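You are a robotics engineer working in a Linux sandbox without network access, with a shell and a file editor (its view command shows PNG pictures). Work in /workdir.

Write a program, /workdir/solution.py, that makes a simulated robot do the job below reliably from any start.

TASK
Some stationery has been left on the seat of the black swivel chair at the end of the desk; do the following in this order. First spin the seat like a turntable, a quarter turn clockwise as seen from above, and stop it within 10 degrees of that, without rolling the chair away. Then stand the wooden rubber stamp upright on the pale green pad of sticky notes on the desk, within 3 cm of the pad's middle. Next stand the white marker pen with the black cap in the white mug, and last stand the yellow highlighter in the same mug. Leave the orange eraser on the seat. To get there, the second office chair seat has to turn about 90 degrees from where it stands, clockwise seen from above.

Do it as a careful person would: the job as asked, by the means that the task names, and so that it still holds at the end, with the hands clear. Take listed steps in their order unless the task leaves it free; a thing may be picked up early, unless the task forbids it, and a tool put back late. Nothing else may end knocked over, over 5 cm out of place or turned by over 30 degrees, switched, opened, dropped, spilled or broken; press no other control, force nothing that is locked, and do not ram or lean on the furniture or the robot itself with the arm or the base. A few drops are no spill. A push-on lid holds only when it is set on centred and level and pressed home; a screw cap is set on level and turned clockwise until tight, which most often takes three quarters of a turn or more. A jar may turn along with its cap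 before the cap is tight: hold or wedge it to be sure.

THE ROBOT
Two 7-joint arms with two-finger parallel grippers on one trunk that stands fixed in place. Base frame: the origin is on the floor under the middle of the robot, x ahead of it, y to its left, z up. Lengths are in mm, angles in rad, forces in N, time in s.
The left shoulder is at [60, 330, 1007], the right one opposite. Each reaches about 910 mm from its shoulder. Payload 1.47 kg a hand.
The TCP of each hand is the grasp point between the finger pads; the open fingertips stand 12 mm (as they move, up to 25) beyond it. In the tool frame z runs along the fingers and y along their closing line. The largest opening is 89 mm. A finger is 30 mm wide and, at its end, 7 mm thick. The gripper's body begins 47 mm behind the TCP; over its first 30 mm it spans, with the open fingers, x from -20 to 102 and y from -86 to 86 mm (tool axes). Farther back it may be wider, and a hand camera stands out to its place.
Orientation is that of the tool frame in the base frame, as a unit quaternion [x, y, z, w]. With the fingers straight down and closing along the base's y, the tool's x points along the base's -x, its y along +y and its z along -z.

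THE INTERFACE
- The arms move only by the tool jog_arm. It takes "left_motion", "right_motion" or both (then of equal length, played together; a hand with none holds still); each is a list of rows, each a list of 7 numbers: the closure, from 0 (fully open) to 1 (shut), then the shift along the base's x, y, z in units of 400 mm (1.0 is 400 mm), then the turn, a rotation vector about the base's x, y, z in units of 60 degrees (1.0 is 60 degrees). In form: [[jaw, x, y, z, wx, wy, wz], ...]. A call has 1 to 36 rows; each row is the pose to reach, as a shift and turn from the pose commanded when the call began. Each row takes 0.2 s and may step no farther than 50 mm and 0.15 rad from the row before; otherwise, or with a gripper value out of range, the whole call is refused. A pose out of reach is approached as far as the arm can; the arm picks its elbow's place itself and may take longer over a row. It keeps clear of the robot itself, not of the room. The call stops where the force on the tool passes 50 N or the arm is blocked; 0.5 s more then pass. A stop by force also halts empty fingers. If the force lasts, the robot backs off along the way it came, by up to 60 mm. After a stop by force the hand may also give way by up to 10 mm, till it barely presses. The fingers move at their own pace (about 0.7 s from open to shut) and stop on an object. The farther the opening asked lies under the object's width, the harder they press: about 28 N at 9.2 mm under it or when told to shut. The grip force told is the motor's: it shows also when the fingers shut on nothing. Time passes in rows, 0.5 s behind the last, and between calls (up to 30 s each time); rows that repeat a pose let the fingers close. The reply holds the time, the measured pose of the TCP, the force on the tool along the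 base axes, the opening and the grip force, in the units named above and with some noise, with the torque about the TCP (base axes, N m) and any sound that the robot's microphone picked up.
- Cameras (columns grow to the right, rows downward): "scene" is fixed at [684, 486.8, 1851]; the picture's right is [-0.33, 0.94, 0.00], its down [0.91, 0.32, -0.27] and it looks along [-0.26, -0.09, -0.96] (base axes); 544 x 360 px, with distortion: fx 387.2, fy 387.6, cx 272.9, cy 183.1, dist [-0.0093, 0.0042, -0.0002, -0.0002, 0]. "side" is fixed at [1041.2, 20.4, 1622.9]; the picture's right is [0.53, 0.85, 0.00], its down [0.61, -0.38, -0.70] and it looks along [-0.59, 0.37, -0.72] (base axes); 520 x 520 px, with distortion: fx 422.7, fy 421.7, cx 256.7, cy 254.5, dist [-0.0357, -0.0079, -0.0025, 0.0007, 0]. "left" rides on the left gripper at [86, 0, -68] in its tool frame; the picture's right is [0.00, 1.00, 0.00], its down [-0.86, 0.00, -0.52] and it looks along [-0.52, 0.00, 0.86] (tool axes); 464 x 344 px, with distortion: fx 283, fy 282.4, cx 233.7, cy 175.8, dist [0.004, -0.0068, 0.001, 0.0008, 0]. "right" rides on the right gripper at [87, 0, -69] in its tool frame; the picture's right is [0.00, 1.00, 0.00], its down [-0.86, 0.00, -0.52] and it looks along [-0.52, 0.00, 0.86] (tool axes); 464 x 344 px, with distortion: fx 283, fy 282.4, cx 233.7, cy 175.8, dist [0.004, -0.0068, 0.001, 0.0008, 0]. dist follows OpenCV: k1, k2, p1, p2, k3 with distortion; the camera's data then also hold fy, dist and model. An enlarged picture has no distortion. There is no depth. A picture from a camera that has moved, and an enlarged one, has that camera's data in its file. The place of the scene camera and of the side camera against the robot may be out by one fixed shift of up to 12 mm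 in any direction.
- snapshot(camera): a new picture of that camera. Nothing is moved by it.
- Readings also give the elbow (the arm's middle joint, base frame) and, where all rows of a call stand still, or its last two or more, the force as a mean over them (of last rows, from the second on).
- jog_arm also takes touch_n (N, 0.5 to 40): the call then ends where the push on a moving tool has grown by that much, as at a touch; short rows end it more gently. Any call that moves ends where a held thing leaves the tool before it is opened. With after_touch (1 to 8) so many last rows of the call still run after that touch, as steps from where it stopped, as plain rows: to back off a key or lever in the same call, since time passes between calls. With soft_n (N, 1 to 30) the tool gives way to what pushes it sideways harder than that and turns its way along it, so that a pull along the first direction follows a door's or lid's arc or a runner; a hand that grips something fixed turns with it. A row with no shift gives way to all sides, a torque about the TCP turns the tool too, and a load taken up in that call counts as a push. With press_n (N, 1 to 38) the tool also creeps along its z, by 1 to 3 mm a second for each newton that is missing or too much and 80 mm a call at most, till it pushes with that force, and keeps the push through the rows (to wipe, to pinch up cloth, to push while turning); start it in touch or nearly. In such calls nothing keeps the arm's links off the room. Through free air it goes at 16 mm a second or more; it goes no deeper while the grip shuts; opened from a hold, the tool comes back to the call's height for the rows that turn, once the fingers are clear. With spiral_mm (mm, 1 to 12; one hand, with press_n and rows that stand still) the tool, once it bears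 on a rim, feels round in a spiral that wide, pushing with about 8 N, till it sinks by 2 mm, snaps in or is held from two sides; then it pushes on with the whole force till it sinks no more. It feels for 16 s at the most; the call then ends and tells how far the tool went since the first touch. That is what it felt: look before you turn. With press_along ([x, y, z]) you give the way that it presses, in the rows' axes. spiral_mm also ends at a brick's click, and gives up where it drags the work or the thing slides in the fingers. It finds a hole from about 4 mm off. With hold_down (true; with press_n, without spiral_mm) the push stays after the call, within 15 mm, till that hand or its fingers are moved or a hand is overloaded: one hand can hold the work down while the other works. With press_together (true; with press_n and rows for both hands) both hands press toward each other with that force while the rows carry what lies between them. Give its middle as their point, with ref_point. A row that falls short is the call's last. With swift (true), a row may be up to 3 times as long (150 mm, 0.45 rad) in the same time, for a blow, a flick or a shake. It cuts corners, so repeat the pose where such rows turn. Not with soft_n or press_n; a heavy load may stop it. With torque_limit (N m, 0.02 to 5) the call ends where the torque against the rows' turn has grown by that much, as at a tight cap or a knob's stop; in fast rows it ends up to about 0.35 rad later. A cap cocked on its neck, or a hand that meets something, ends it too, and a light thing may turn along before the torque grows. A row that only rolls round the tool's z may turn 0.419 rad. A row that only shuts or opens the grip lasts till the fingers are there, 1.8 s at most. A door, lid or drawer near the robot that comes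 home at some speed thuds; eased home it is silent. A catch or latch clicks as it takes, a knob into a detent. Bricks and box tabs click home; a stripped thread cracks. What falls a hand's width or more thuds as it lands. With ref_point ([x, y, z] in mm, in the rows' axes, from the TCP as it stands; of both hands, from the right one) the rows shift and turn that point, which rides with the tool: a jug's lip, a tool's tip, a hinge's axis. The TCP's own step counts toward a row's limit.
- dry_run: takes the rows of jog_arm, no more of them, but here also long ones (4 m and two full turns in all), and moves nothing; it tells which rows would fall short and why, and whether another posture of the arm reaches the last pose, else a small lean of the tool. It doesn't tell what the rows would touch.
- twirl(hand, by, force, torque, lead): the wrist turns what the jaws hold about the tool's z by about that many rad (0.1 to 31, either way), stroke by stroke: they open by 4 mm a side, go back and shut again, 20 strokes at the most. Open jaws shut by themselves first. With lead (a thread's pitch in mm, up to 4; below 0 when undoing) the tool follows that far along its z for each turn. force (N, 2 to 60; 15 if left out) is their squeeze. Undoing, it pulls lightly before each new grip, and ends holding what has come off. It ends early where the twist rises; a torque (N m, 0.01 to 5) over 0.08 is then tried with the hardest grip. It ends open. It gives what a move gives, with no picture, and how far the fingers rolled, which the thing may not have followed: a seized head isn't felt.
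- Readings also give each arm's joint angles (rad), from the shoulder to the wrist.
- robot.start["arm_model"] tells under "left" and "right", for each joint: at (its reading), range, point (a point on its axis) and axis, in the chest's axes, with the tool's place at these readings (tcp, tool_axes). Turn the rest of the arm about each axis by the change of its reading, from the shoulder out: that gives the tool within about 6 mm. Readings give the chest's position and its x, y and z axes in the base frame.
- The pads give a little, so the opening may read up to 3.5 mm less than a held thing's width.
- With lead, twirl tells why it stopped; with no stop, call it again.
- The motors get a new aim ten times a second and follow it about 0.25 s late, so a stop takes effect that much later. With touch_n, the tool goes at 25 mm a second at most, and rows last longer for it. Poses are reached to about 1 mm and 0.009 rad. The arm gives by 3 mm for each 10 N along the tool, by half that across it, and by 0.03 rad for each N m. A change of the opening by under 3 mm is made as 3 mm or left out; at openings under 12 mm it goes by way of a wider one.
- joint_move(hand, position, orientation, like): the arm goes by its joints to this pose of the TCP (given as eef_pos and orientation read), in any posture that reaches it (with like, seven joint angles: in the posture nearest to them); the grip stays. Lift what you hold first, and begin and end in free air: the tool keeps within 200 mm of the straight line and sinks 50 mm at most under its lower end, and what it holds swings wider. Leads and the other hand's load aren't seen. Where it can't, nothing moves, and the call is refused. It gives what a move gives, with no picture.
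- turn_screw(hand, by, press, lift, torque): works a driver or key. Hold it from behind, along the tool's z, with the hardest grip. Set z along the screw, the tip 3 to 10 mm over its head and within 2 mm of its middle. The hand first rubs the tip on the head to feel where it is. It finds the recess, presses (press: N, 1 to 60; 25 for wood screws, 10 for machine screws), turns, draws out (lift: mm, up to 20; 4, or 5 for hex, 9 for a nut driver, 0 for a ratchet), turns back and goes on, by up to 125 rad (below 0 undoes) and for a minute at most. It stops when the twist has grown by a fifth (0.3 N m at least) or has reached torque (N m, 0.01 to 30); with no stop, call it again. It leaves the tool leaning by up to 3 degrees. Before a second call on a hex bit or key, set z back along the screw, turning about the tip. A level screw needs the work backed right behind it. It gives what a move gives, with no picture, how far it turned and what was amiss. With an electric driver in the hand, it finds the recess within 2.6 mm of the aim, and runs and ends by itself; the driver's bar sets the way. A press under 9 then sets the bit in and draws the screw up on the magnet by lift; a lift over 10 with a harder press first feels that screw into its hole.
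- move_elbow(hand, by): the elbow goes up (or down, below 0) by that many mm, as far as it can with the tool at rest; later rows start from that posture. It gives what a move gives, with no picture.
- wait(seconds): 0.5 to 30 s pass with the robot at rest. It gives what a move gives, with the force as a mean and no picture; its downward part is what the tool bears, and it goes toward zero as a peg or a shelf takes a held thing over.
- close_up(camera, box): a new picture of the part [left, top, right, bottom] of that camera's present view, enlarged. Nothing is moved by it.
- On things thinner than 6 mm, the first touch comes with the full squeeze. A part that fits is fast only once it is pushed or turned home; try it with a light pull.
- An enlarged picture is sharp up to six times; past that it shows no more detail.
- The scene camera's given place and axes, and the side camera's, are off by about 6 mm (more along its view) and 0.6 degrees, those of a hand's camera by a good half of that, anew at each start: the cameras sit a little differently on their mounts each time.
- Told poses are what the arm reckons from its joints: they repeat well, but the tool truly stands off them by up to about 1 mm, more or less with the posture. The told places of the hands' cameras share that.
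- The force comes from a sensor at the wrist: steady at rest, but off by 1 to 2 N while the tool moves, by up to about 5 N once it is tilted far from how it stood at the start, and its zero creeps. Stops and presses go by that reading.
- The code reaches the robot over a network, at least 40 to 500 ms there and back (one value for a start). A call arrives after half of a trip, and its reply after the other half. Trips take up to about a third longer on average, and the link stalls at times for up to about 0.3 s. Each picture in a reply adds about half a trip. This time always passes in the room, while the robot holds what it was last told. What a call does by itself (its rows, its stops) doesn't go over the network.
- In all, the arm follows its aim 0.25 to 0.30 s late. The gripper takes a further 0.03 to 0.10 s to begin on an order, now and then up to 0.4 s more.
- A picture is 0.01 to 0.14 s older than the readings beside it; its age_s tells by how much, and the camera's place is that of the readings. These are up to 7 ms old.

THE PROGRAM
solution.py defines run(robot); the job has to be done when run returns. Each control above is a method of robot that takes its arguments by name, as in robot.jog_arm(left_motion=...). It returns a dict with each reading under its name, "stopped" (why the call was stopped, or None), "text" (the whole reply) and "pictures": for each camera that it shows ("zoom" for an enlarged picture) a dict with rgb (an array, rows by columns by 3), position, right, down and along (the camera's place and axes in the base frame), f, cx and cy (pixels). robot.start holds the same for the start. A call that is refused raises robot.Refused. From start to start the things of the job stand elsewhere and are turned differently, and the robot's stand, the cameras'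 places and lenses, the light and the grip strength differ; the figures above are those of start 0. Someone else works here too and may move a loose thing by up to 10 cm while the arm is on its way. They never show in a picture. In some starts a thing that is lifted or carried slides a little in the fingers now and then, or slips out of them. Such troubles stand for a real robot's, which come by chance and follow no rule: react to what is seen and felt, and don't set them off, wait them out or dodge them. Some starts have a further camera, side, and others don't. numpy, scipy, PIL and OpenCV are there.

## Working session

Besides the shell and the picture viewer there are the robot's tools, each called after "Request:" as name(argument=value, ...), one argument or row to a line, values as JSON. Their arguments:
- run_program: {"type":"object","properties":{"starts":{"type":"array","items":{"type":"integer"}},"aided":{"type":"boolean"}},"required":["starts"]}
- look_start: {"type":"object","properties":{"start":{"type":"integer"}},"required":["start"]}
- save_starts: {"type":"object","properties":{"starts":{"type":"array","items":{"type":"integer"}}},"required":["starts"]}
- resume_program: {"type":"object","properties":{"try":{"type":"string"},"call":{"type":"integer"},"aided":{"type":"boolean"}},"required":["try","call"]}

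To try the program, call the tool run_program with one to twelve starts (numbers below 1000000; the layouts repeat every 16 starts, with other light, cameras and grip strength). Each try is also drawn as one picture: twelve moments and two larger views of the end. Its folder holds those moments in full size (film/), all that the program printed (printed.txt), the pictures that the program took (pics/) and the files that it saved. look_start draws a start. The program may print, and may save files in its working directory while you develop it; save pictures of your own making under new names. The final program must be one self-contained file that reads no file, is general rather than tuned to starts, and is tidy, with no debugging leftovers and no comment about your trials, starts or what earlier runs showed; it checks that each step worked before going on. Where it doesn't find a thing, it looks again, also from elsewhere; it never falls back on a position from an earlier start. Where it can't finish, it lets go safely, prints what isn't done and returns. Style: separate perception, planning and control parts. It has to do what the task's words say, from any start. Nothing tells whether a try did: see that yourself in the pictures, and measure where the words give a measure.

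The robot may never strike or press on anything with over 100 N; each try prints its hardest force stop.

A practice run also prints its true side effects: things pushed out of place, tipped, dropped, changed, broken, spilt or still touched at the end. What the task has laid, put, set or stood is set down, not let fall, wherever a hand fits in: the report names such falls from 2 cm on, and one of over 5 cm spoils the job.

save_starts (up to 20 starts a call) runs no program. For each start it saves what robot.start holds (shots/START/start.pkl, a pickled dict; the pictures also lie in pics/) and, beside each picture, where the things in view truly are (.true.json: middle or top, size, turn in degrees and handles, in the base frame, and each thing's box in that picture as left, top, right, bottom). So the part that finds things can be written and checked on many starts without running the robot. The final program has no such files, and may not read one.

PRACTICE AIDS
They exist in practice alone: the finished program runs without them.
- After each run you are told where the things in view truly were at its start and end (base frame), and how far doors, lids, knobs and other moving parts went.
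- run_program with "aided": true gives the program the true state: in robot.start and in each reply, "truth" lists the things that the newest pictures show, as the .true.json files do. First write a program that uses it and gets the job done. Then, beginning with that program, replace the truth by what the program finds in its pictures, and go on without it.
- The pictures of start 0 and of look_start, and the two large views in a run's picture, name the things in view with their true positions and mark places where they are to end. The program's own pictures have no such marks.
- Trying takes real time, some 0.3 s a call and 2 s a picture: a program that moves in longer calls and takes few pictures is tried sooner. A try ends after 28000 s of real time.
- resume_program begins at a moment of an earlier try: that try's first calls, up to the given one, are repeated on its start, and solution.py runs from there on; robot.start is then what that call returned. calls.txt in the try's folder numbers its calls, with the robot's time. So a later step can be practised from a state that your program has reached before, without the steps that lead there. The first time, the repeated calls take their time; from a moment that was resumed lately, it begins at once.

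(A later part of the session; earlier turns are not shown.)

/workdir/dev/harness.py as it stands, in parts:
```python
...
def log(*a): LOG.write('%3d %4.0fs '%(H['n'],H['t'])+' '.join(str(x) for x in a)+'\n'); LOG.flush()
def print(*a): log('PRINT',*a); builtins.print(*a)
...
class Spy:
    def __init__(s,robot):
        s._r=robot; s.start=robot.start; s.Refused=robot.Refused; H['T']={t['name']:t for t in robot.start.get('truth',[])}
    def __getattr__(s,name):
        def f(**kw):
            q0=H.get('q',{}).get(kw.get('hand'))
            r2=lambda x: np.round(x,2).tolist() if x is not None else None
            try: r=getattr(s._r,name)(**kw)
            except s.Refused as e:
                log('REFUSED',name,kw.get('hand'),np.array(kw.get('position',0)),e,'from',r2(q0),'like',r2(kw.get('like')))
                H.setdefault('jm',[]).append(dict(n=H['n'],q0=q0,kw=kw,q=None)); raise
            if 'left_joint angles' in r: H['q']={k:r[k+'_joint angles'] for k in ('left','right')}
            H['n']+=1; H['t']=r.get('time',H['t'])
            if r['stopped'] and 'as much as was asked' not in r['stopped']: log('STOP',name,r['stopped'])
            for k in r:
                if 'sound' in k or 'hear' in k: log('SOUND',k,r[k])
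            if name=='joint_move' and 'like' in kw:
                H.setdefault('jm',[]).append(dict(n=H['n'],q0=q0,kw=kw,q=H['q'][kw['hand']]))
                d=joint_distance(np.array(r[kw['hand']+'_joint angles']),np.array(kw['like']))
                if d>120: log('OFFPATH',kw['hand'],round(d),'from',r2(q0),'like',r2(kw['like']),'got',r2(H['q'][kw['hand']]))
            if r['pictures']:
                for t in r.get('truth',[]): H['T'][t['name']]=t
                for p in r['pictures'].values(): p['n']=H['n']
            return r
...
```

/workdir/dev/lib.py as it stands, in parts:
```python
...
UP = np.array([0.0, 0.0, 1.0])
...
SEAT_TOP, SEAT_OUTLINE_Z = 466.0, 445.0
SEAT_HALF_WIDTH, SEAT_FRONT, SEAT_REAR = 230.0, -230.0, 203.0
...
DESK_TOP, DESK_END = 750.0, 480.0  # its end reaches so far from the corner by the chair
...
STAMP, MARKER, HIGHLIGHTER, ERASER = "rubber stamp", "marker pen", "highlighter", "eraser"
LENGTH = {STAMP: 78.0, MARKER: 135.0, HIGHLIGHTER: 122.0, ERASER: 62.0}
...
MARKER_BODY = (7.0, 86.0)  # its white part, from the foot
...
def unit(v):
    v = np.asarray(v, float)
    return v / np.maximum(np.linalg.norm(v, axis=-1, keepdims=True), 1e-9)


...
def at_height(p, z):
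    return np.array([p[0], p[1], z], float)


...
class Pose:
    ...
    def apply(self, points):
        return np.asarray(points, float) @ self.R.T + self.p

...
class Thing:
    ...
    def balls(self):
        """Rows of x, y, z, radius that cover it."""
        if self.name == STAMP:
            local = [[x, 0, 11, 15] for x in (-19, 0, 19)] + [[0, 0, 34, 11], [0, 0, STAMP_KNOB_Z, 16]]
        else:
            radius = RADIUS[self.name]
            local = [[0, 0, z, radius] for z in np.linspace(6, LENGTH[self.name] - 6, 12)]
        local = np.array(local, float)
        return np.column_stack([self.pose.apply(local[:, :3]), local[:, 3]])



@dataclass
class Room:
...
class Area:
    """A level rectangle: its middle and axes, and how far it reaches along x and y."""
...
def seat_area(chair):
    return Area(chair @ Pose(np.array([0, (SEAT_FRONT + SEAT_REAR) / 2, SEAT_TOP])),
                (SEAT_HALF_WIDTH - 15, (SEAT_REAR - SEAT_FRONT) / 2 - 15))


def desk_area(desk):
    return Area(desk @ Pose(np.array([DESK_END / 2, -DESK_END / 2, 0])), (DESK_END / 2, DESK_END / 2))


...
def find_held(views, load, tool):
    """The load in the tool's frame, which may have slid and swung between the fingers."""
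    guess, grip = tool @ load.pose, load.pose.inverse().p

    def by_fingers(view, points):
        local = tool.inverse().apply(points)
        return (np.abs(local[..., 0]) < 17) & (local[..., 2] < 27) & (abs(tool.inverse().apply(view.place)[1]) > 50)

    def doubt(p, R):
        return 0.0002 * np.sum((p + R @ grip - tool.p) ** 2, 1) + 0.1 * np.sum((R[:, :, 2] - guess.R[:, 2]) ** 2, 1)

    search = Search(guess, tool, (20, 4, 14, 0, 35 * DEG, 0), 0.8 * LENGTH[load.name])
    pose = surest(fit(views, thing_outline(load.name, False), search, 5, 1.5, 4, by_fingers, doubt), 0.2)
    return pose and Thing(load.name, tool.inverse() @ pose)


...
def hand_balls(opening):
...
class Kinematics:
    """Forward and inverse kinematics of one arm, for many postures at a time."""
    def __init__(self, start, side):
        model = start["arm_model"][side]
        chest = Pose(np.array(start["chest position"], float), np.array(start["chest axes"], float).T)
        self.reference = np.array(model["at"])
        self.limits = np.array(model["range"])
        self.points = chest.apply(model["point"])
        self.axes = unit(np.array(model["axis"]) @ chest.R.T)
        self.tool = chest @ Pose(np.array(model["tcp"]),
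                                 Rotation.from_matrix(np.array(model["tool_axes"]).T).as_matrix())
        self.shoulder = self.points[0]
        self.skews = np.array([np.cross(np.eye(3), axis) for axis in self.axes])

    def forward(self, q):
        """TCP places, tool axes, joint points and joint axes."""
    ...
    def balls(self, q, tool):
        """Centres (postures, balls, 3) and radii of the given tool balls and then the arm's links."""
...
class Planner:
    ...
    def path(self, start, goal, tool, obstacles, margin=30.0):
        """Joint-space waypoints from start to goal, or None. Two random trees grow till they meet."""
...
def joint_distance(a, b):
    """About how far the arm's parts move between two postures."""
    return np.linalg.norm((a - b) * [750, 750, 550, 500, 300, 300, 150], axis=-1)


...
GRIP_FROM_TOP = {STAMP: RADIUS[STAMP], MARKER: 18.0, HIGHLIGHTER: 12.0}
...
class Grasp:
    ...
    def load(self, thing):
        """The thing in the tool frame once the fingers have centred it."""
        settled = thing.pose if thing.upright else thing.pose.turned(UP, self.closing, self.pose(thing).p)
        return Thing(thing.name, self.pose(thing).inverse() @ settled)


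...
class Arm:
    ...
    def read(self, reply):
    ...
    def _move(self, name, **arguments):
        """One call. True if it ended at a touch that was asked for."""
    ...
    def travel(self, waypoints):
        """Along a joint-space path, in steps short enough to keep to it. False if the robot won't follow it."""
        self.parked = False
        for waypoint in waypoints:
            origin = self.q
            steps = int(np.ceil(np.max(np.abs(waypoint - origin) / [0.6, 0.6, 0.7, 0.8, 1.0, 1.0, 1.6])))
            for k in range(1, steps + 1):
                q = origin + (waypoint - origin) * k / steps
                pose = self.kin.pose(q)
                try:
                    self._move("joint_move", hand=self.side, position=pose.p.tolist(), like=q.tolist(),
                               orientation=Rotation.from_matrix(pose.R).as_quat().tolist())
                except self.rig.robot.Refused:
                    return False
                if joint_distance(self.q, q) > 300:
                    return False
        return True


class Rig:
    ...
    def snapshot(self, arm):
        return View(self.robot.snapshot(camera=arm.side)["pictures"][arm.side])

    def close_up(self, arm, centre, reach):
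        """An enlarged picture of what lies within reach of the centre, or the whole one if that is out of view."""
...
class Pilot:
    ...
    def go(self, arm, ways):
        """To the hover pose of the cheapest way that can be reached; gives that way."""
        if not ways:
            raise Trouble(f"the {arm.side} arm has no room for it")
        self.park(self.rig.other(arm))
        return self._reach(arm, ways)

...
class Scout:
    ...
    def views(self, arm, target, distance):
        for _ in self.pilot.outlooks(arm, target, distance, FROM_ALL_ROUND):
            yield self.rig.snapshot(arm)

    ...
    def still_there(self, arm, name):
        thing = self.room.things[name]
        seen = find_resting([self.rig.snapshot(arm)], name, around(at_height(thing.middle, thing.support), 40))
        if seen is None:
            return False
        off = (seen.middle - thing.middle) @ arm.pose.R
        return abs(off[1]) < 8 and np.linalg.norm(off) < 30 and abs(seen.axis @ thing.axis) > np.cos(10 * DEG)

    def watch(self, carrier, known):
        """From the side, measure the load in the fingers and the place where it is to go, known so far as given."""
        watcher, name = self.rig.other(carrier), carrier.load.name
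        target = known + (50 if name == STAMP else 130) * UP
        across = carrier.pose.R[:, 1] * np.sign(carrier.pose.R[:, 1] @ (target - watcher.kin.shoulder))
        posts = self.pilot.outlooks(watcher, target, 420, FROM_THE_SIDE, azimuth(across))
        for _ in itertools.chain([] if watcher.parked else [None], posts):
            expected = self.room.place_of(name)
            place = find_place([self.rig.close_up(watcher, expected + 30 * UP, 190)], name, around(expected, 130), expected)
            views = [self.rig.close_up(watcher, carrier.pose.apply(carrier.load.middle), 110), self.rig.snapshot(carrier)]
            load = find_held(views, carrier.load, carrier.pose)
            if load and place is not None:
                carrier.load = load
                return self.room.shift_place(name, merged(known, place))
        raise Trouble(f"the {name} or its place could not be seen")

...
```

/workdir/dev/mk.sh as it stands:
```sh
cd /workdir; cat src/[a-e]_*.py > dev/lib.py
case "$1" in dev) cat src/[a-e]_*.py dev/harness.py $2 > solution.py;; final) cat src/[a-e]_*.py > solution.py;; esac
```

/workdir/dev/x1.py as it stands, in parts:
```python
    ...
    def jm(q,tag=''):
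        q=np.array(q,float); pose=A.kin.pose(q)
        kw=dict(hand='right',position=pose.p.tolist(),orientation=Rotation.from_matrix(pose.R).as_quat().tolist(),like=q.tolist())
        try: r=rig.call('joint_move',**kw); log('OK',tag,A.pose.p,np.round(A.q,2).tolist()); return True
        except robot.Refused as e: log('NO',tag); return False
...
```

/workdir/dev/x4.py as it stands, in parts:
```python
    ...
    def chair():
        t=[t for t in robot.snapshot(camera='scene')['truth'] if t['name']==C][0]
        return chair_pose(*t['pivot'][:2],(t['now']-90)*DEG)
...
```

```bash
cd /workdir/dev; cat > /tmp/j3.py <<'E'
import sys; sys.path.insert(0,'/workdir/dev')
from recs import *
st=pickle.load(open('/workdir/shots/13/start.pkl','rb'))
K={s:Kinematics(st,s) for s in ('left','right')}
np.set_printoptions(precision=2)
rows=[]
for d in sorted(glob.glob('/workdir/runs/'+sys.argv[1]+'/jm.pkl')):
  for j in pickle.load(open(d,'rb')):
    if j['q'] is None or j['q0'] is None: continue
    k=K[j['kw']['hand']]; q0=np.array(j['q0']); q1=np.array(j['kw']['like']); s=np.linspace(0,1,21)
    p,R,pts,_=k.forward(q0+s[:,None]*(q1-q0))
    c,r=k.balls(q0+s[:,None]*(q1-q0),hand_balls(89.)); low=(c[:,:,2]-r).min(1)
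    off=max(np.linalg.norm(np.cross(p[i]-p[0],unit(p[-1]-p[0]))) for i in range(21))
    rows.append((joint_distance(np.array(j['q']),q1),j['n'],min(p[0,2],p[-1,2])-p[:,2].min(),off,low[0],low[-1],min(p[0,2],p[-1,2]),q1))
print('dev n sink off low0 low1 tcpmin')
for r in sorted(rows,key=lambda r:-r[0])[:8]: print(np.array(r[:7]).round(),r[7])
print()
for r in sorted(rows,key=lambda r:-r[2])[:5]: print(np.array(r[:7]).round(),r[7])
print()
for r in sorted(rows,key=lambda r:r[7][5])[:22]: print(np.array(r[:7]).round(),r[7])
E
python3 /tmp/j3.py 014_start13
```

```text
dev n sink off low0 low1 tcpmin
[1419.    4.    0.   10. 1086. 1014. 1211.] [ 0.19 -1.13 -0.13  2.49 -0.3   0.98  0.24]
[1382.   12.    0.    9. 1066.  991. 1179.] [ 0.42 -1.26 -0.12  2.62 -0.29  0.98  0.24]
[ 641.  301.    0.   32. 1025.  897. 1020.] [ 0.94  0.67 -0.42  1.95 -0.57 -1.16  0.52]
[ 626.  355.    0.   26. 1049.  898. 1020.] [ 0.93  0.68 -0.43  1.93 -0.58 -1.16  0.53]
[439. 530.   0.  35. 804. 806. 855.] [-0.02  1.94  1.5   2.1  -0.5  -1.2  -1.63]
[399. 531.   0.  18. 803. 800. 926.] [ 0.15  1.92  1.5   1.75 -0.56 -1.06 -1.46]
[317. 537.   7.  47. 704. 694. 725.] [ 0.73  1.48 -0.8   2.26  0.93 -0.94  1.21]
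[ 200.  157.    0.   57. 1122. 1126. 1174.] [ 0.31 -0.06 -0.04  1.53 -0.2   1.24  0.33]

[  13.  195.   19.   26.  990. 1048.  996.] [ 0.14  0.12 -0.38  1.94  0.68  0.65 -1.05]
[  13.  374.   16.   13. 1053. 1048. 1028.] [ 0.26  0.09 -0.43  2.05  0.09  0.37 -0.06]
[ 10. 529.  14.  32. 833. 801. 818.] [ 0.05  1.36  1.08  2.01 -0.37 -0.61 -1.1 ]
[  61.  741.   10.   18.  983. 1039.  988.] [-1.15  0.28  0.94  1.85  0.4   0.8  -1.22]
[  4. 559.  10.  24. 874. 919. 914.] [ 1.12  0.76 -1.05  1.8   0.14  0.45  1.57]

[439. 530.   0.  35. 804. 806. 855.] [-0.02  1.94  1.5   2.1  -0.5  -1.2  -1.63]
[  34.  438.    0.   31. 1119. 1015. 1108.] [ 0.46  0.49 -0.25  1.78 -1.23 -1.18  0.87]
[  38.  512.    0.   31. 1119. 1014. 1108.] [ 0.46  0.48 -0.25  1.79 -1.23 -1.18  0.87]
[  25.  339.    0.   30. 1119. 1014. 1108.] [ 0.46  0.48 -0.25  1.8  -1.23 -1.18  0.87]
[ 626.  355.    0.   26. 1049.  898. 1020.] [ 0.93  0.68 -0.43  1.93 -0.58 -1.16  0.53]
[ 641.  301.    0.   32. 1025.  897. 1020.] [ 0.94  0.67 -0.42  1.95 -0.57 -1.16  0.52]
[ 19. 532.   0.   7. 771. 780. 922.] [ 0.38  1.21  0.85  1.89 -0.35 -1.14 -0.89]
[ 33. 535.   0.   5. 786. 813. 867.] [ 1.11  0.75 -0.18  2.09 -0.2  -1.06  0.12]
[ 12. 534.   0.   6. 801. 786. 867.] [ 0.8   0.82  0.2   2.1  -0.26 -1.06 -0.33]
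[399. 531.   0.  18. 803. 800. 926.] [ 0.15  1.92  1.5   1.75 -0.56 -1.06 -1.46]
[  37.  752.    0.    4. 1032.  996. 1026.] [-0.93  0.56  1.22  2.21  0.87 -1.05 -0.93]
[  36.  776.    0.    3. 1038.  999. 1029.] [-0.94  0.55  1.22  2.21  0.88 -1.05 -0.93]
[ 16. 533.   0.  10. 780. 803. 906.] [ 0.48  0.9   0.6   2.1  -0.3  -1.05 -0.8 ]
[  25.  801.    0.    5. 1041.  997. 1027.] [-0.93  0.55  1.21  2.21  0.87 -1.05 -0.93]
[ 66. 539.   0.  40. 776. 804. 888.] [ 2.    1.94 -1.47  2.16  0.49 -1.02  1.61]
[ 26. 536.   0.  53. 813. 705. 725.] [ 0.9   1.12 -0.47  2.18  0.36 -1.    0.65]
[  67.  283.    0.   20.  979. 1001. 1014.] [ 0.97  0.89 -1.61  2.3  -0.72 -0.98  1.3 ]
[  16.  684.    0.    6. 1046. 1002. 1028.] [-0.9   0.49  1.17  2.21  0.92 -0.98 -0.91]
[  66.  635.    0.    7. 1037.  995. 1020.] [-0.89  0.49  1.15  2.21  0.93 -0.97 -0.91]
[  32.  659.    0.    6. 1044. 1002. 1028.] [-0.9   0.48  1.16  2.2   0.92 -0.97 -0.91]
[  68.  183.    0.   13.  943. 1001.  963.] [ 0.97  0.88 -1.6   2.3  -0.72 -0.97  1.29]
[317. 537.   7.  47. 704. 694. 725.] [ 0.73  1.48 -0.8   2.26  0.93 -0.94  1.21]
```

```bash
cd /workdir; python3 - <<'E'
def sub(f,*pairs):
    s=open(f).read()
    for a,b in pairs:
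        assert s.count(a)==1,(f,a,s.count(a)); s=s.replace(a,b)
    open(f,'w').write(s)
open('/workdir/dev/sub.py','w').write('''def sub(f,*pairs):
    f='/workdir/src/'+{'a':'a_common','b':'b_perception','c':'c_planning','d':'d_control','e':'e_job'}[f]+'.py'
    s=open(f).read()
    for a,b in pairs:
        assert s.count(a)==1,(f,a,s.count(a)); s=s.replace(a,b)
    open(f,'w').write(s)
''')
import sys; sys.path.insert(0,'dev')
from sub import sub
sub('a',("""        return np.column_stack([self.pose.apply(local[:, :3]), local[:, 3]])



""","""        return np.column_stack([self.pose.apply(local[:, :3]), local[:, 3]])


"""))
sub('b',("""    return Area(chair @ Pose(np.array([0, (SEAT_FRONT + SEAT_REAR) / 2, SEAT_TOP])),
""","""    return Area(Pose(at_height(chair.apply([0, (SEAT_FRONT + SEAT_REAR) / 2, 0]), SEAT_TOP), chair.R),
"""),
("""    return Area(desk @ Pose(np.array([DESK_END / 2, -DESK_END / 2, 0])), (DESK_END / 2, DESK_END / 2))""",
"""    return Area(Pose(at_height(desk.apply([DESK_END / 2, -DESK_END / 2, 0]), DESK_TOP), desk.R), (DESK_END / 2, DESK_END / 2))"""),
("+ 0.1 * np.sum((R[:, :, 2] - guess.R[:, 2]) ** 2, 1)","+ 0.3 * np.sum((R[:, :, 2] - guess.R[:, 2]) ** 2, 1)"),
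("5, 1.5, 4, by_fingers, doubt), 0.2)","5, 1.5, 4, by_fingers, doubt), 0.17 if load.name == STAMP else 0.33)"))
sub('c',("""        self.limits = np.array(model["range"])
""","""        self.limits = np.array(model["range"])
        self.limits[[1, 5], 0] = -0.95, -1.3  # the elbow stays in front, and the hand isn't bent far back
"""))
sub('d',("""            origin = self.q
            steps = int(np.ceil(np.max(np.abs(waypoint - origin) / [0.6, 0.6, 0.7, 0.8, 1.0, 1.0, 1.6])))
            for k in range(1, steps + 1):
                q = origin + (waypoint - origin) * k / steps
                pose = self.kin.pose(q)
                try:
                    self._move("joint_move", hand=self.side, position=pose.p.tolist(), like=q.tolist(),
                               orientation=Rotation.from_matrix(pose.R).as_quat().tolist())
                except self.rig.robot.Refused:
                    return False
                if joint_distance(self.q, q) > 300:
                    return False
        return True
""","""            steps = int(np.ceil(np.max(np.abs(waypoint - self.q) / [0.6, 0.6, 0.7, 0.8, 1.0, 1.0, 1.6])))
            if not all(self._step(q) for q in np.linspace(self.q, waypoint, steps + 1)[1:]):
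                return False
        return True

    def _step(self, q, halvings=3):
        pose = self.kin.pose(q)
        try:
            self._move("joint_move", hand=self.side, position=pose.p.tolist(), like=q.tolist(),
                       orientation=Rotation.from_matrix(pose.R).as_quat().tolist())
        except self.rig.robot.Refused:
            return halvings > 0 and self._step((self.q + q) / 2, halvings - 1) and self._step(q, halvings - 1)
        return joint_distance(self.q, q) < 350
"""))
sub('e',("""        off = (seen.middle - thing.middle) @ arm.pose.R
""","""        plain_to_see = (np.mean(MARKER_BODY) if name == MARKER else LENGTH[name] / 2) * UP
        off = (seen.pose.apply(plain_to_see) - thing.pose.apply(plain_to_see)) @ arm.pose.R
"""),
("""            views = [self.rig.close_up(watcher, carrier.pose.apply(carrier.load.middle), 110), self.rig.snapshot(carrier)]
""","""            views = [self.rig.close_up(watcher, carrier.pose.apply(carrier.load.middle), 110)]
            if name == STAMP:
                views.append(self.rig.snapshot(carrier))
"""))
E
cat > dev/sum.py <<'E'
# summary of runs: sum.py pattern [v]
import sys,glob,re
for d in sorted(glob.glob('/workdir/runs/'+sys.argv[1]),key=lambda d:(d.split('/')[-1][:3],int(d.split('start')[-1]))):
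    try: L=open(d+'/log.txt').read().splitlines()
    except FileNotFoundError: continue
    print('==',d.split('/')[-1],L[-1].strip(),'refused',sum('REFUSED' in l for l in L))
    for l in L:
        w=l.split()
        if len(w)<3: continue
        if w[2] in('STOP','NOPATH','SOUND') or w[2]=='PRINT' and w[3]!='Done:' or w[2]=='OFFPATH' and int(w[4])>290 or w[2] in ('lay_down',) or ' None' in l and w[2]!='resting': print('   ',l[:200])
E
sh dev/mk.sh dev
```

```text
(no output)
```

Request:
run_program(
  starts=[0,13,4,2],
  aided=true,
)

```text
start 0: the program ran to its end; ended at 271 s after 152 calls; force stops 0; side effects: none; picture: runs/017_start0/film.png
truly, at the start (base frame, mm): second office chair seat middle [500.0, 550.0, 591.0], turned to 90.0 degrees (shut 0.0, open 90.0); rubber stamp middle [663.0, 439.0, 505.0], turned -90.0 degrees; sticky notes middle [463.0, 28.0, 755.0], turned 25.0 degrees; marker pen middle [356.0, 414.0, 475.0], turned -136.0 degrees; mug middle [626.0, 23.0, 797.0], turned -27.0 degrees; highlighter middle [375.0, 262.0, 474.0], turned -118.0 degrees
truly, at the end (base frame, mm): second office chair seat middle [600.0, 452.0, 591.0], turned to 1.4 degrees (shut 0.0, open 90.0); rubber stamp middle [465.0, 29.0, 799.0], turned -84.0 degrees; sticky notes middle [463.0, 28.0, 755.0], turned 25.0 degrees; marker pen middle [624.0, 15.0, 824.0], turned 137.0 degrees; mug middle [626.0, 23.0, 797.0], turned -27.0 degrees; highlighter middle [604.0, 16.0, 816.0], turned -72.0 degrees
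truly, parts that move: second office chair seat turns from 0 (shut) to 90 (open) degrees: 90 at the start, 1.4 to 90 on the way, 1.4 at the end
Done: the seat is turned, the stamp stands on the pad and both pens stand in the mug.

start 13: the program ran to its end; ended at 499 s after 275 calls; force stops 0; side effects: none; picture: runs/017_start13/film.png
truly, at the start (base frame, mm): second office chair seat middle [600.0, 350.0, 591.0], turned to 90.0 degrees (shut 0.0, open 90.0); rubber stamp middle [761.0, 248.0, 505.0], turned -90.0 degrees; sticky notes middle [462.0, -327.0, 755.0], turned -65.0 degrees; marker pen middle [547.0, 124.0, 475.0], turned -79.0 degrees; mug middle [634.0, -417.0, 797.0], turned 158.0 degrees; highlighter middle [702.0, 337.0, 474.0], turned 102.0 degrees
truly, at the end (base frame, mm): second office chair seat middle [700.0, 249.0, 591.0], turned to -0.3 degrees (shut 0.0, open 90.0); rubber stamp middle [463.0, -326.0, 799.0], turned -170.0 degrees; sticky notes middle [462.0, -327.0, 755.0], turned -65.0 degrees; marker pen middle [671.0, -423.0, 824.0], turned 11.0 degrees; mug middle [634.0, -417.0, 797.0], turned 159.0 degrees; highlighter middle [652.0, -430.0, 812.0], turned -32.0 degrees
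truly, parts that move: second office chair seat turns from 0 (shut) to 90 (open) degrees: 90 at the start, -0.3 to 90 on the way, -0.3 at the end
Trying again: the right arm has no room for it
Trying again: the right arm has no room for it
Trying again: the fingers missed the highlighter
Trying again: the right arm has no room for it
Trying again: the right arm has no room for it
Trying again: the fingers missed the highlighter
Done: the seat is turned, the stamp stands on the pad and both pens stand in the mug.

start 4: the program ran to its end; ended at 275 s after 151 calls; force stops 0; side effects: none; picture: runs/017_start4/film.png
truly, at the start (base frame, mm): second office chair seat middle [500.0, 500.0, 591.0], turned to 90.0 degrees (shut 0.0, open 90.0); rubber stamp middle [441.0, 278.0, 505.0], turned -90.0 degrees; sticky notes middle [364.0, -304.0, 755.0], turned 5.0 degrees; marker pen middle [618.0, 438.0, 475.0], turned -17.0 degrees; mug middle [602.0, -219.0, 797.0], turned 79.0 degrees; highlighter middle [524.0, 254.0, 474.0], turned 64.0 degrees
truly, at the end (base frame, mm): second office chair seat middle [600.0, 399.0, 591.0], turned to -0.2 degrees (shut 0.0, open 90.0); rubber stamp middle [364.0, -305.0, 799.0], turned -132.0 degrees; sticky notes middle [364.0, -304.0, 755.0], turned 5.0 degrees; marker pen middle [613.0, -250.0, 824.0], turned 140.0 degrees; mug middle [602.0, -219.0, 797.0], turned 79.0 degrees; highlighter middle [595.0, -242.0, 817.0], turned -31.0 degrees
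truly, parts that move: second office chair seat turns from 0 (shut) to 90 (open) degrees: 90 at the start, -0.2 to 90 on the way, -0.2 at the end
Done: the seat is turned, the stamp stands on the pad and both pens stand in the mug.

start 2: the program ran to its end; ended at 316 s after 153 calls; force stops 0; side effects: none; picture: runs/017_start2/film.png
truly, at the start (base frame, mm): second office chair seat middle [600.0, 350.0, 591.0], turned to 90.0 degrees (shut 0.0, open 90.0); rubber stamp middle [579.0, 221.0, 505.0], turned -90.0 degrees; sticky notes middle [475.0, -328.0, 755.0], turned 158.0 degrees; marker pen middle [484.0, 215.0, 475.0], turned -114.0 degrees; mug middle [727.0, -208.0, 797.0], turned -79.0 degrees; highlighter middle [742.0, 115.0, 474.0], turned 19.0 degrees
truly, at the end (base frame, mm): second office chair seat middle [700.0, 249.0, 591.0], turned to -0.2 degrees (shut 0.0, open 90.0); rubber stamp middle [473.0, -326.0, 799.0], turned -128.0 degrees; sticky notes middle [475.0, -328.0, 755.0], turned 158.0 degrees; marker pen middle [710.0, -197.0, 822.0], turned 162.0 degrees; mug middle [727.0, -208.0, 797.0], turned -79.0 degrees; highlighter middle [705.0, -181.0, 818.0], turned -39.0 degrees
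truly, parts that move: second office chair seat turns from 0 (shut) to 90 (open) degrees: 90 at the start, -0.2 to 90.1 on the way, -0.2 at the end
Done: the seat is turned, the stamp stands on the pad and both pens stand in the mug.
```

```bash
cd /workdir; python3 dev/sum.py '017*'
```

```text
== 017_start0 152  271s cpu 38 refused 0
== 017_start2 153  316s cpu 38 refused 0
== 017_start4 151  275s cpu 38 refused 0
== 017_start13 274  499s cpu 71 refused 1
     12   30s OFFPATH left 317 from [0.5, -0.03, 0.02, 2.31, 0.05, 0.92, 0.61] like [0.17, -0.03, 0.46, 2.79, 0.04, 0.38, 2.18] got [0.51, -0.03, 0.12, 2.79, 0.0, 0.38, 2.2]
    121  220s PRINT Trying again: the right arm has no room for it
    131  239s PRINT Trying again: the right arm has no room for it
    148  267s PRINT Trying again: the fingers missed the highlighter
    159  289s PRINT Trying again: the right arm has no room for it
    172  315s PRINT Trying again: the right arm has no room for it
    190  347s PRINT Trying again: the fingers missed the highlighter
    208  380s lay_down left
```

View /workdir/runs/017_start13/film.png

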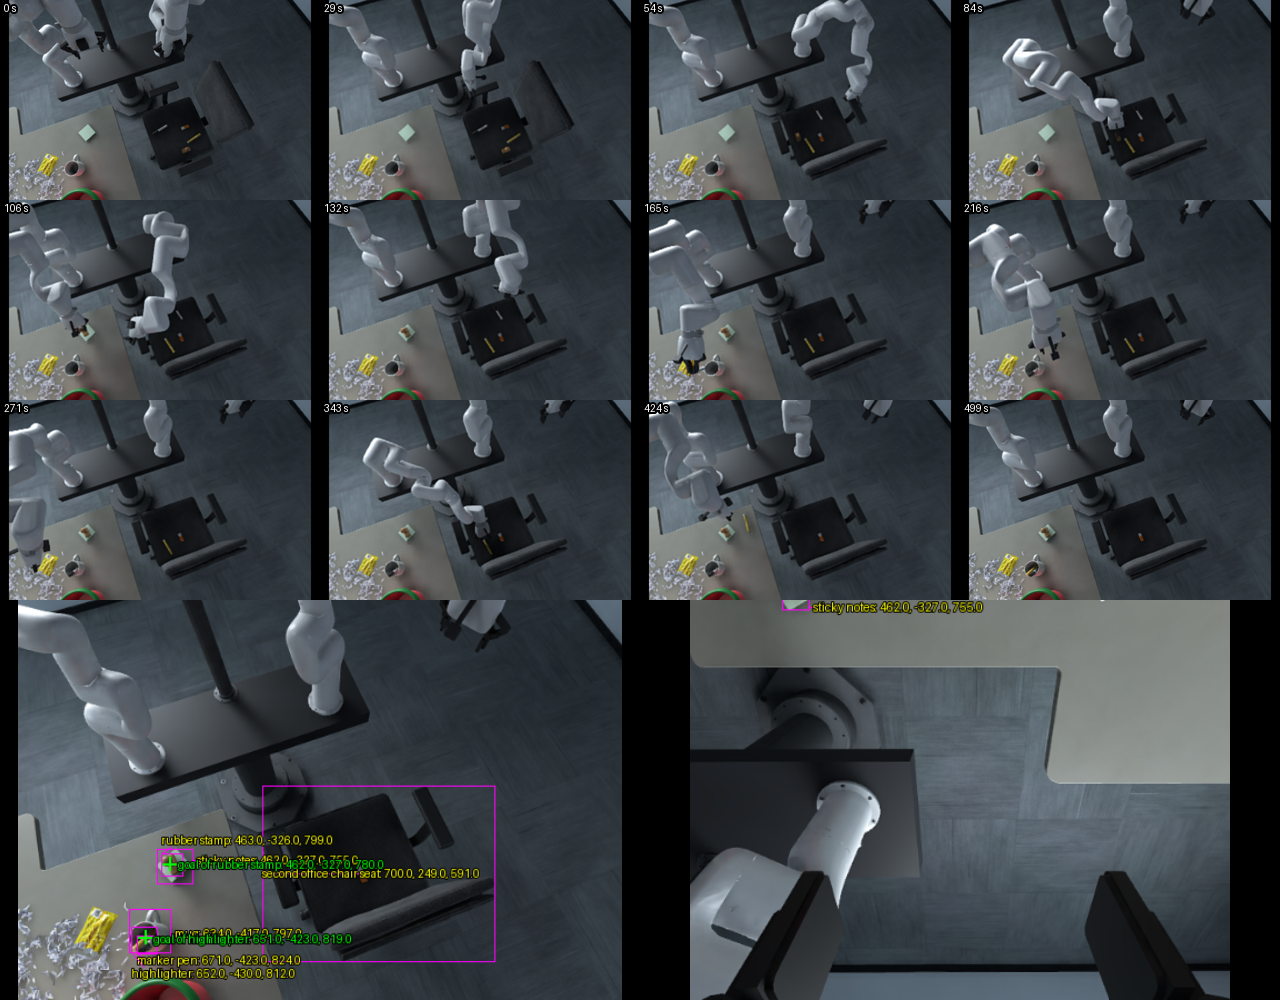

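```bash
cd /workdir; sed -n '/deliver marker/,$p' runs/017_start13/log.txt | cut -c1-170
```

```text
 68  125s deliver marker pen
 70  128s   at right [ 330. -560. 1247.] cost 0.0
 72  132s OFFPATH left 268 from [-0.25, -0.09, -0.05, 1.74, -0.05, 1.58, 2.03] like [0.23, 0.04, -0.14, 2.04, -0.09, 1.23, 2.68] got [-0.06, 0.04, 0.15, 2.03, -0.1, 1.24,
 72  132s   at left [495. 309. 944.] cost 0.8
 73  132s    chair  0.59 [-1.3 -2. ] 0.7deg
 73  132s    resting marker pen 0.93 [-3.6 -2.5  0. ] tilt 0 true 0
 73  132s    resting highlighter 0.76 [-1.3 -1.4  0.5] tilt 0 true 0
 73  132s    resting eraser 0.74 [-0.7 -1.3  3. ] tilt 0 true 0
 73  132s take right marker pen 70
 75  139s OFFPATH left 132 from [-0.06, 0.04, 0.15, 2.03, -0.1, 1.24, 2.69] like [-0.39, -0.09, 0.09, 1.74, -0.05, 1.58, 2.56] got [-0.25, -0.09, -0.05, 1.74, -0.06, 1.58
 76  141s   at left [ 330.  560. 1247.] cost 0.0
 80  151s   at right [396. 269. 616.] cost 4.8
 81  151s    resting marker pen 0.86 [ 1.1 -1.5  0. ] tilt 0 true 0
 81  151s    resting highlighter 0.13 None truth [686.0, 147.0, 474.0]
 81  151s    resting eraser 0.15 None truth [660.0, 249.0, 472.0]
 81  151s   way Grasp(by_foot=False, slant=70, closing=0.0, roll=-0.20943951023931956) cost 4.9
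 84  154s    resting marker pen 0.78 [ 0.4 -2.4  0. ] tilt 0 true 0
 85  157s   feel False [ 0.2 -0.5 -0.2] [0.7 0.1 1.8]
 86  158s   grip 20.9 [0.6 0.1 1.3]
 87  161s stand right
 88  163s REFUSED joint_move right [ 647.2 -425.1 1035.2] it found no way there; nothing moved from [0.76, 0.66, -0.18, 1.8, 0.55, -0.16, -1.44] like [0.31, 0.15, -0.17, 
 90  166s   at right [ 647. -425. 1035.] cost 1.6
 92  169s   at left [ 646. -138. 1031.] cost 5.3
 93  169s    place marker pen 0.68 [-5.7 -1.6]
 94  169s    held  0.63 est [-2.2  0.1  1.9] guess [1.9 2.6 0.7] tilt est 77 guess 80 true 80
 96  172s    place marker pen 0.70 [-5.9 -1.6]
 97  172s    held  0.65 est [-3.  -3.5  0.3] guess [-2.1  0.1  0.9] tilt est 83 guess 80 true 83
 99  182s   feel True [ 0.1  0.4 22.2] [1.8 0.1 1.9]
 99  182s release right
105  191s   at left [ 330.  560. 1247.] cost 0.0
107  195s   at right [ 522. -405. 1059.] cost 0.0
108  195s    place marker pen 0.83 [-1.2  0.1]
108  195s    in_mug marker pen 0.82 [ 1.   1.  -1.9] tilt 75 true 75
108  195s deliver highlighter
110  200s   at right [ 330. -560. 1247.] cost 0.0
112  204s OFFPATH left 288 from [-0.27, -0.09, -0.03, 1.74, -0.04, 1.58, 2.03] like [0.23, 0.04, -0.14, 2.04, -0.09, 1.23, 2.68] got [-0.08, 0.04, 0.18, 2.04, -0.11, 1.24
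112  204s   at left [495. 309. 944.] cost 0.8
113  204s    chair  0.60 [-0.6 -2. ] 0.6deg
113  204s    resting highlighter 0.77 [-1.2 -1.9  0.5] tilt 0 true 0
113  204s    resting eraser 0.74 [-0.7 -0.5  3. ] tilt 0 true 0
113  204s take right highlighter -55
115  210s OFFPATH left 121 from [-0.08, 0.04, 0.18, 2.04, -0.1, 1.24, 2.69] like [-0.41, -0.1, 0.1, 1.75, -0.05, 1.58, 2.56] got [-0.28, -0.1, -0.03, 1.75, -0.05, 1.58, 2
116  212s   at left [ 330.  560. 1247.] cost 0.0
117  215s OFFPATH right 189 from [-0.63, -0.24, -0.06, 1.46, -0.01, 1.92, -0.69] like [-0.2, 0.01, 0.04, 1.39, -0.24, 1.66, -0.21] got [-0.4, 0.01, 0.24, 1.39, -0.24, 1.6
120  220s   at right [581. 140. 613.] cost 11.2
121  220s    resting highlighter 0.89 [-0.6 -0.3  0.5] tilt 0 true 0
121  220s    resting eraser 0.85 [-0.1 -0.2  3. ] tilt 0 true 0
121  220s PRINT Trying again: the right arm has no room for it
124  226s   at right [ 330. -560. 1247.] cost 0.1
125  228s OFFPATH left 136 from [-0.73, -0.23, 0.02, 1.46, 0.0, 1.92, 2.43] like [-0.48, 0.05, 0.58, 2.04, -0.12, 1.24, 2.7] got [-0.34, 0.04, 0.44, 2.04, -0.11, 1.24, 2.
125  228s   at left [494. 309. 944.] cost 0.9
126  228s    chair  0.60 [-1.1 -1.9] 0.6deg
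126  228s    resting highlighter 0.78 [-1.7 -1.3  0.5] tilt 0 true 0
126  228s    resting eraser 0.75 [-1.1 -0.3  3. ] tilt 0 true 0
126  228s take right highlighter -55
127  234s   at left [ 330.  560. 1247.] cost 0.0
130  239s   at right [580. 142. 613.] cost 11.2
131  239s    resting highlighter 0.90 [-0.8  0.1  0.5] tilt 0 true 0
131  239s    resting eraser 0.84 [-0.5  0.4  3. ] tilt 0 true 0
131  239s PRINT Trying again: the right arm has no room for it
134  244s   at right [ 330. -560. 1247.] cost 0.1
135  246s OFFPATH left 174 from [-0.68, -0.23, -0.02, 1.45, -0.0, 1.92, 2.44] like [-0.48, 0.05, 0.59, 2.04, -0.12, 1.24, 2.7] got [-0.3, 0.04, 0.4, 2.04, -0.11, 1.23, 2.
135  246s   at left [494. 309. 944.] cost 0.9
136  246s    chair  0.60 [-1.2 -2.1] 0.8deg
136  246s    resting highlighter 0.76 [-1.6 -1.6  0.5] tilt 0 true 0
136  246s    resting eraser 0.72 [-1.  -0.9  3. ] tilt 0 true 0
136  246s take right highlighter -55
137  251s   at left [ 330.  560. 1247.] cost 0.0
140  255s   at right [580. 141. 613.] cost 11.2
141  255s    resting highlighter 0.89 [-1.1 -0.6  0.5] tilt 0 true 0
141  255s    resting eraser 0.84 [-0.7 -0.4  3. ] tilt 0 true 0
141  255s   way Grasp(by_foot=True, slant=-55, closing=0.0, roll=0.20943951023931956) cost 11.2
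144  260s    resting highlighter 0.91 [-0.6 -0.6  0.5] tilt 0 true 0
145  263s   feel False [-1.6 -1.8  0.2] [ 1.6 -0.3  1.5]
146  264s   grip 0.0 [1.2 0.3 3.6]
148  267s PRINT Trying again: the fingers missed the highlighter
151  272s   at right [ 330. -560. 1247.] cost 0.1
152  274s OFFPATH left 137 from [-0.73, -0.23, 0.02, 1.45, 0.0, 1.92, 2.43] like [-0.48, 0.05, 0.59, 2.04, -0.12, 1.24, 2.7] got [-0.34, 0.04, 0.44, 2.04, -0.12, 1.24, 2.
152  274s   at left [494. 309. 944.] cost 0.9
153  274s    chair  0.60 [ 0.5 -2.3] 0.6deg
153  274s    resting highlighter 0.77 [-1.3 -2.6  0.5] tilt 0 true 108
153  274s    resting eraser 0.74 [-0.2 -1.5  3. ] tilt 0 true 0
153  274s take right highlighter -45
154  280s   at left [ 330.  560. 1247.] cost 0.0
158  289s   at right [576.  93. 609.] cost 14.9
159  289s    resting highlighter 0.89 [-0.8 -1.7  0.5] tilt 0 true 108
159  289s    resting eraser 0.39 None truth [660.0, 249.0, 472.0]
159  289s PRINT Trying again: the right arm has no room for it
163  298s   at right [ 330. -560. 1247.] cost 0.0
164  301s OFFPATH left 173 from [-0.68, -0.23, -0.02, 1.46, -0.0, 1.92, 2.44] like [-0.48, 0.05, 0.59, 2.04, -0.12, 1.24, 2.7] got [-0.3, 0.04, 0.39, 2.04, -0.11, 1.23, 2
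164  301s   at left [494. 309. 944.] cost 0.9
165  301s    chair  0.60 [-1.1 -1.7] 0.6deg
165  301s    resting highlighter 0.75 [-2.2 -0.1  0.5] tilt 0 true 108
165  301s    resting eraser 0.74 [-1.  -0.9  3. ] tilt 0 true 0
165  301s take right highlighter -45
166  306s   at left [ 330.  560. 1247.] cost 0.0
171  315s   at right [577. 127. 606.] cost 15.7
172  315s    resting highlighter 0.89 [-1.4 -0.9  0.5] tilt 0 true 108
172  315s    resting eraser 0.38 None truth [660.0, 249.0, 472.0]
172  315s PRINT Trying again: the right arm has no room for it
176  323s   at right [ 330. -560. 1247.] cost 0.1
177  326s OFFPATH left 147 from [-0.72, -0.24, 0.01, 1.46, 0.0, 1.92, 2.44] like [-0.48, 0.05, 0.59, 2.04, -0.12, 1.24, 2.7] got [-0.33, 0.04, 0.42, 2.04, -0.11, 1.24, 2.
177  326s   at left [494. 310. 944.] cost 0.9
178  326s    chair  0.59 [-0.8 -2.1] 0.6deg
178  326s    resting highlighter 0.76 [-2.5 -1.2  0.5] tilt 0 true 108
178  326s    resting eraser 0.74 [-0.5 -0.6  3. ] tilt 0 true 0
178  326s take right highlighter -55
179  330s   at left [ 330.  560. 1247.] cost 0.0
182  336s   at right [586. 128. 613.] cost 15.2
183  336s    resting highlighter 0.89 [-1.2 -0.6  0.5] tilt 0 true 108
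183  336s    resting eraser 0.38 None truth [660.0, 249.0, 472.0]
183  336s   way Grasp(by_foot=True, slant=-55, closing=0.0, roll=0.20943951023931956) cost 15.1
186  340s    resting highlighter 0.91 [-1.5 -0.7  0.5] tilt 0 true 108
187  343s   feel False [-0.3 -0.2  0.7] [1.1 0.  1.6]
188  344s   grip 0.0 [-0.2  0.2  4.8]
190  347s PRINT Trying again: the fingers missed the highlighter
193  354s   at right [ 330. -560. 1247.] cost 0.1
195  357s OFFPATH left 255 from [-0.25, -0.1, -0.06, 1.75, -0.05, 1.58, 2.56] like [0.23, 0.04, -0.13, 2.04, -0.09, 1.23, 2.68] got [-0.05, 0.04, 0.14, 2.04, -0.1, 1.24, 
195  357s   at left [494. 310. 944.] cost 0.8
196  357s    chair  0.60 [-1.4 -2.2] 0.8deg
196  357s    resting highlighter 0.75 [-2.1  0.2  0.5] tilt 0 true 18
196  357s    resting eraser 0.74 [-1.4  0.   3. ] tilt 0 true 0
196  357s take left highlighter 80
201  370s   at left [633. 133. 614.] cost 0.5
202  370s    resting highlighter 0.87 [ 3.  -3.2  0.5] tilt 0 true 18
202  370s    resting eraser 0.74 [ 1.9 -2.1  3. ] tilt 0 true 0
202  370s   way Grasp(by_foot=True, slant=80, closing=0.0, roll=0.0) cost 0.5
205  373s    resting highlighter 0.84 [ 3.2 -2.7  0.5] tilt 0 true 18
206  376s   feel False [0.3 0.  1. ] [ 0.7 -0.2  0. ]
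207  378s   grip 16.1 [ 0.5 -0.1  0.2]
208  380s lay_down left
211  387s   at right [ 481. -325. 1199.] cost 0.7
212  387s    bare_patches  0.00 314
213  391s   at right [ 330. -560. 1247.] cost 0.0
215  395s   at left [ 397. -196.  898.] cost 4.9
217  400s   feel True [ 0.5 -1.3 16.1] [0.8 0.  0.5]
217  400s release left
222  408s   at left [ 330.  560. 1247.] cost 0.1
225  416s   at right [ 338. -218. 1066.] cost 0.5
226  416s    resting highlighter 0.82 [ 0.7 -1.9  0.5] tilt 0 true 18
226  416s take right highlighter 80
229  426s   at right [ 511. -198.  898.] cost 0.4
230  426s    resting highlighter 0.76 [ 0.5 -0.8  0.5] tilt 0 true 18
230  426s   way Grasp(by_foot=False, slant=80, closing=0.0, roll=0.0) cost 0.3
233  429s    resting highlighter 0.57 [16.9 -2.1  0.5] tilt 0 true 18
234  432s   feel False [ 0.7  0.1 -0.3] [0.4 0.2 0.2]
235  434s   grip 16.8 [0.3 0.2 0.3]
236  436s stand right
240  444s   at right [ 642. -422. 1022.] cost 4.7
243  449s   at left [ 645. -191. 1108.] cost 4.4
244  449s    place highlighter 0.68 [ 0.8 -2.8]
245  449s    held  0.38 est [ 0.9  1.5 -4.6] guess [ 0.6 -1.   0. ] tilt est 81 guess 80 true 80
247  452s    place highlighter 0.63 [ 1.2 -1.3]
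248  452s    held  0.46 est [ 1.2 -2.4 -5.7] guess [ 1.2  1.9 -4.2] tilt est 81 guess 80 true 80
251  463s   feel True [ 1.2 -0.4 15.3] [ 2.5 -0.1  1.7]
251  463s release right
257  472s   at left [ 330.  560. 1247.] cost 0.0
261  478s   at right [ 526. -405. 1059.] cost 0.0
262  478s    place highlighter 0.79 [-0.5 -0.1]
262  478s    in_mug highlighter 0.64 [ 3.8 -2.7  1.8] tilt 69 true 62
264  483s   at right [ 418. -347. 1088.] cost 0.9
265  483s    place rubber stamp 0.93 [ 1. -0.]
265  483s    resting rubber stamp 0.70 [1.1 0.2 0. ] tilt 90 true 0
267  488s   at right [ 526. -405. 1059.] cost 0.0
268  488s    place marker pen 0.78 [-0.6 -0. ]
268  488s    in_mug marker pen 0.73 [-25.5  16.8  -3. ] tilt 71 true 75
270  493s   at right [ 330. -560. 1247.] cost 0.0
272  496s OFFPATH left 192 from [-0.38, -0.1, 0.13, 1.75, 0.05, 1.58, -2.22] like [0.08, 0.04, 0.13, 2.04, 0.09, 1.23, -2.68] got [-0.12, 0.04, 0.34, 2.04, 0.08, 1.24, -2
272  496s   at left [479. 217. 944.] cost 0.8
273  496s    chair  0.66 [ 2.1 -4.5] 0.3deg
273  496s PRINT Done: the seat is turned, the stamp stands on the pad and both pens stand in the mug.
273  496s clear_hands
274  499s   at left [ 330.  560. 1247.] cost 0.0
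274  499s cpu 71
```

```bash
cd /workdir; python3 - <<'E'
import sys; sys.path.insert(0,'dev')
from sub import sub
sub('c',("""        point = thing.middle + up * (LENGTH[thing.name] / 2 - GRIP_FROM_TOP[thing.name])
""","""        inward = 0 if thing.upright else max(0, 75 - abs(self.slant)) / 3  # slanted fingers reach down by one corner only
        point = thing.middle + up * (LENGTH[thing.name] / 2 - GRIP_FROM_TOP[thing.name] - inward)
"""),
("""cost = way.cost + (standing[0].cost if standing else 100)
                if cost < best_cost:
                    best, best_cost = (planner, way.choice.slant, bool(standing)), cost
""","""may_relay = room.things[name].support == SEAT_TOP and len(planners) > 1
                cost, direct = min([(each.cost, True) for each in standing[:1]] + [(RELAY_COST if may_relay else 100, False)])
                if way.cost + cost < best_cost:
                    best, best_cost = (planner, way.choice.slant, direct), way.cost + cost
""".replace(" and len(planners) > 1","")),
("""TIP_GAP = 1.5
""","""TIP_GAP = 1.5
RELAY_COST = 10.0  # of laying a thing on the desk and taking it anew
"""))
sub('d',("return joint_distance(self.q, q) < 350","""planned, actual = self.kin.forward([q, self.q])[2]
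        return np.abs(planned - actual).max() < 50"""))
sub('e',("""            if near:
                return near[0]
            self.pilot.go(arm, ways)
""","""            if near:
                return near[0]
            if looks and not ways:
                self.failures.append(way.goal)
            way = self.pilot.go(arm, ways)
"""))
E
sed -i "s/if d>120: log('OFFPATH'/if d>120 and np.abs(np.subtract(*H['K'][kw['hand']].forward([H['q'][kw['hand']],kw['like']])[2])).max()>30: log('OFFPATH'/; s/^        s._r=robot; /        H['K']={k:Kinematics(robot.start,k) for k in ('left','right')}; s._r=robot; /" dev/harness.py; sed -i "s/ and int(w\[4\])>290//" dev/sum.py; sh dev/mk.sh dev;  python3 dev/recs.py '017*' in_mug all .75 4
```

```text
(no output)
```

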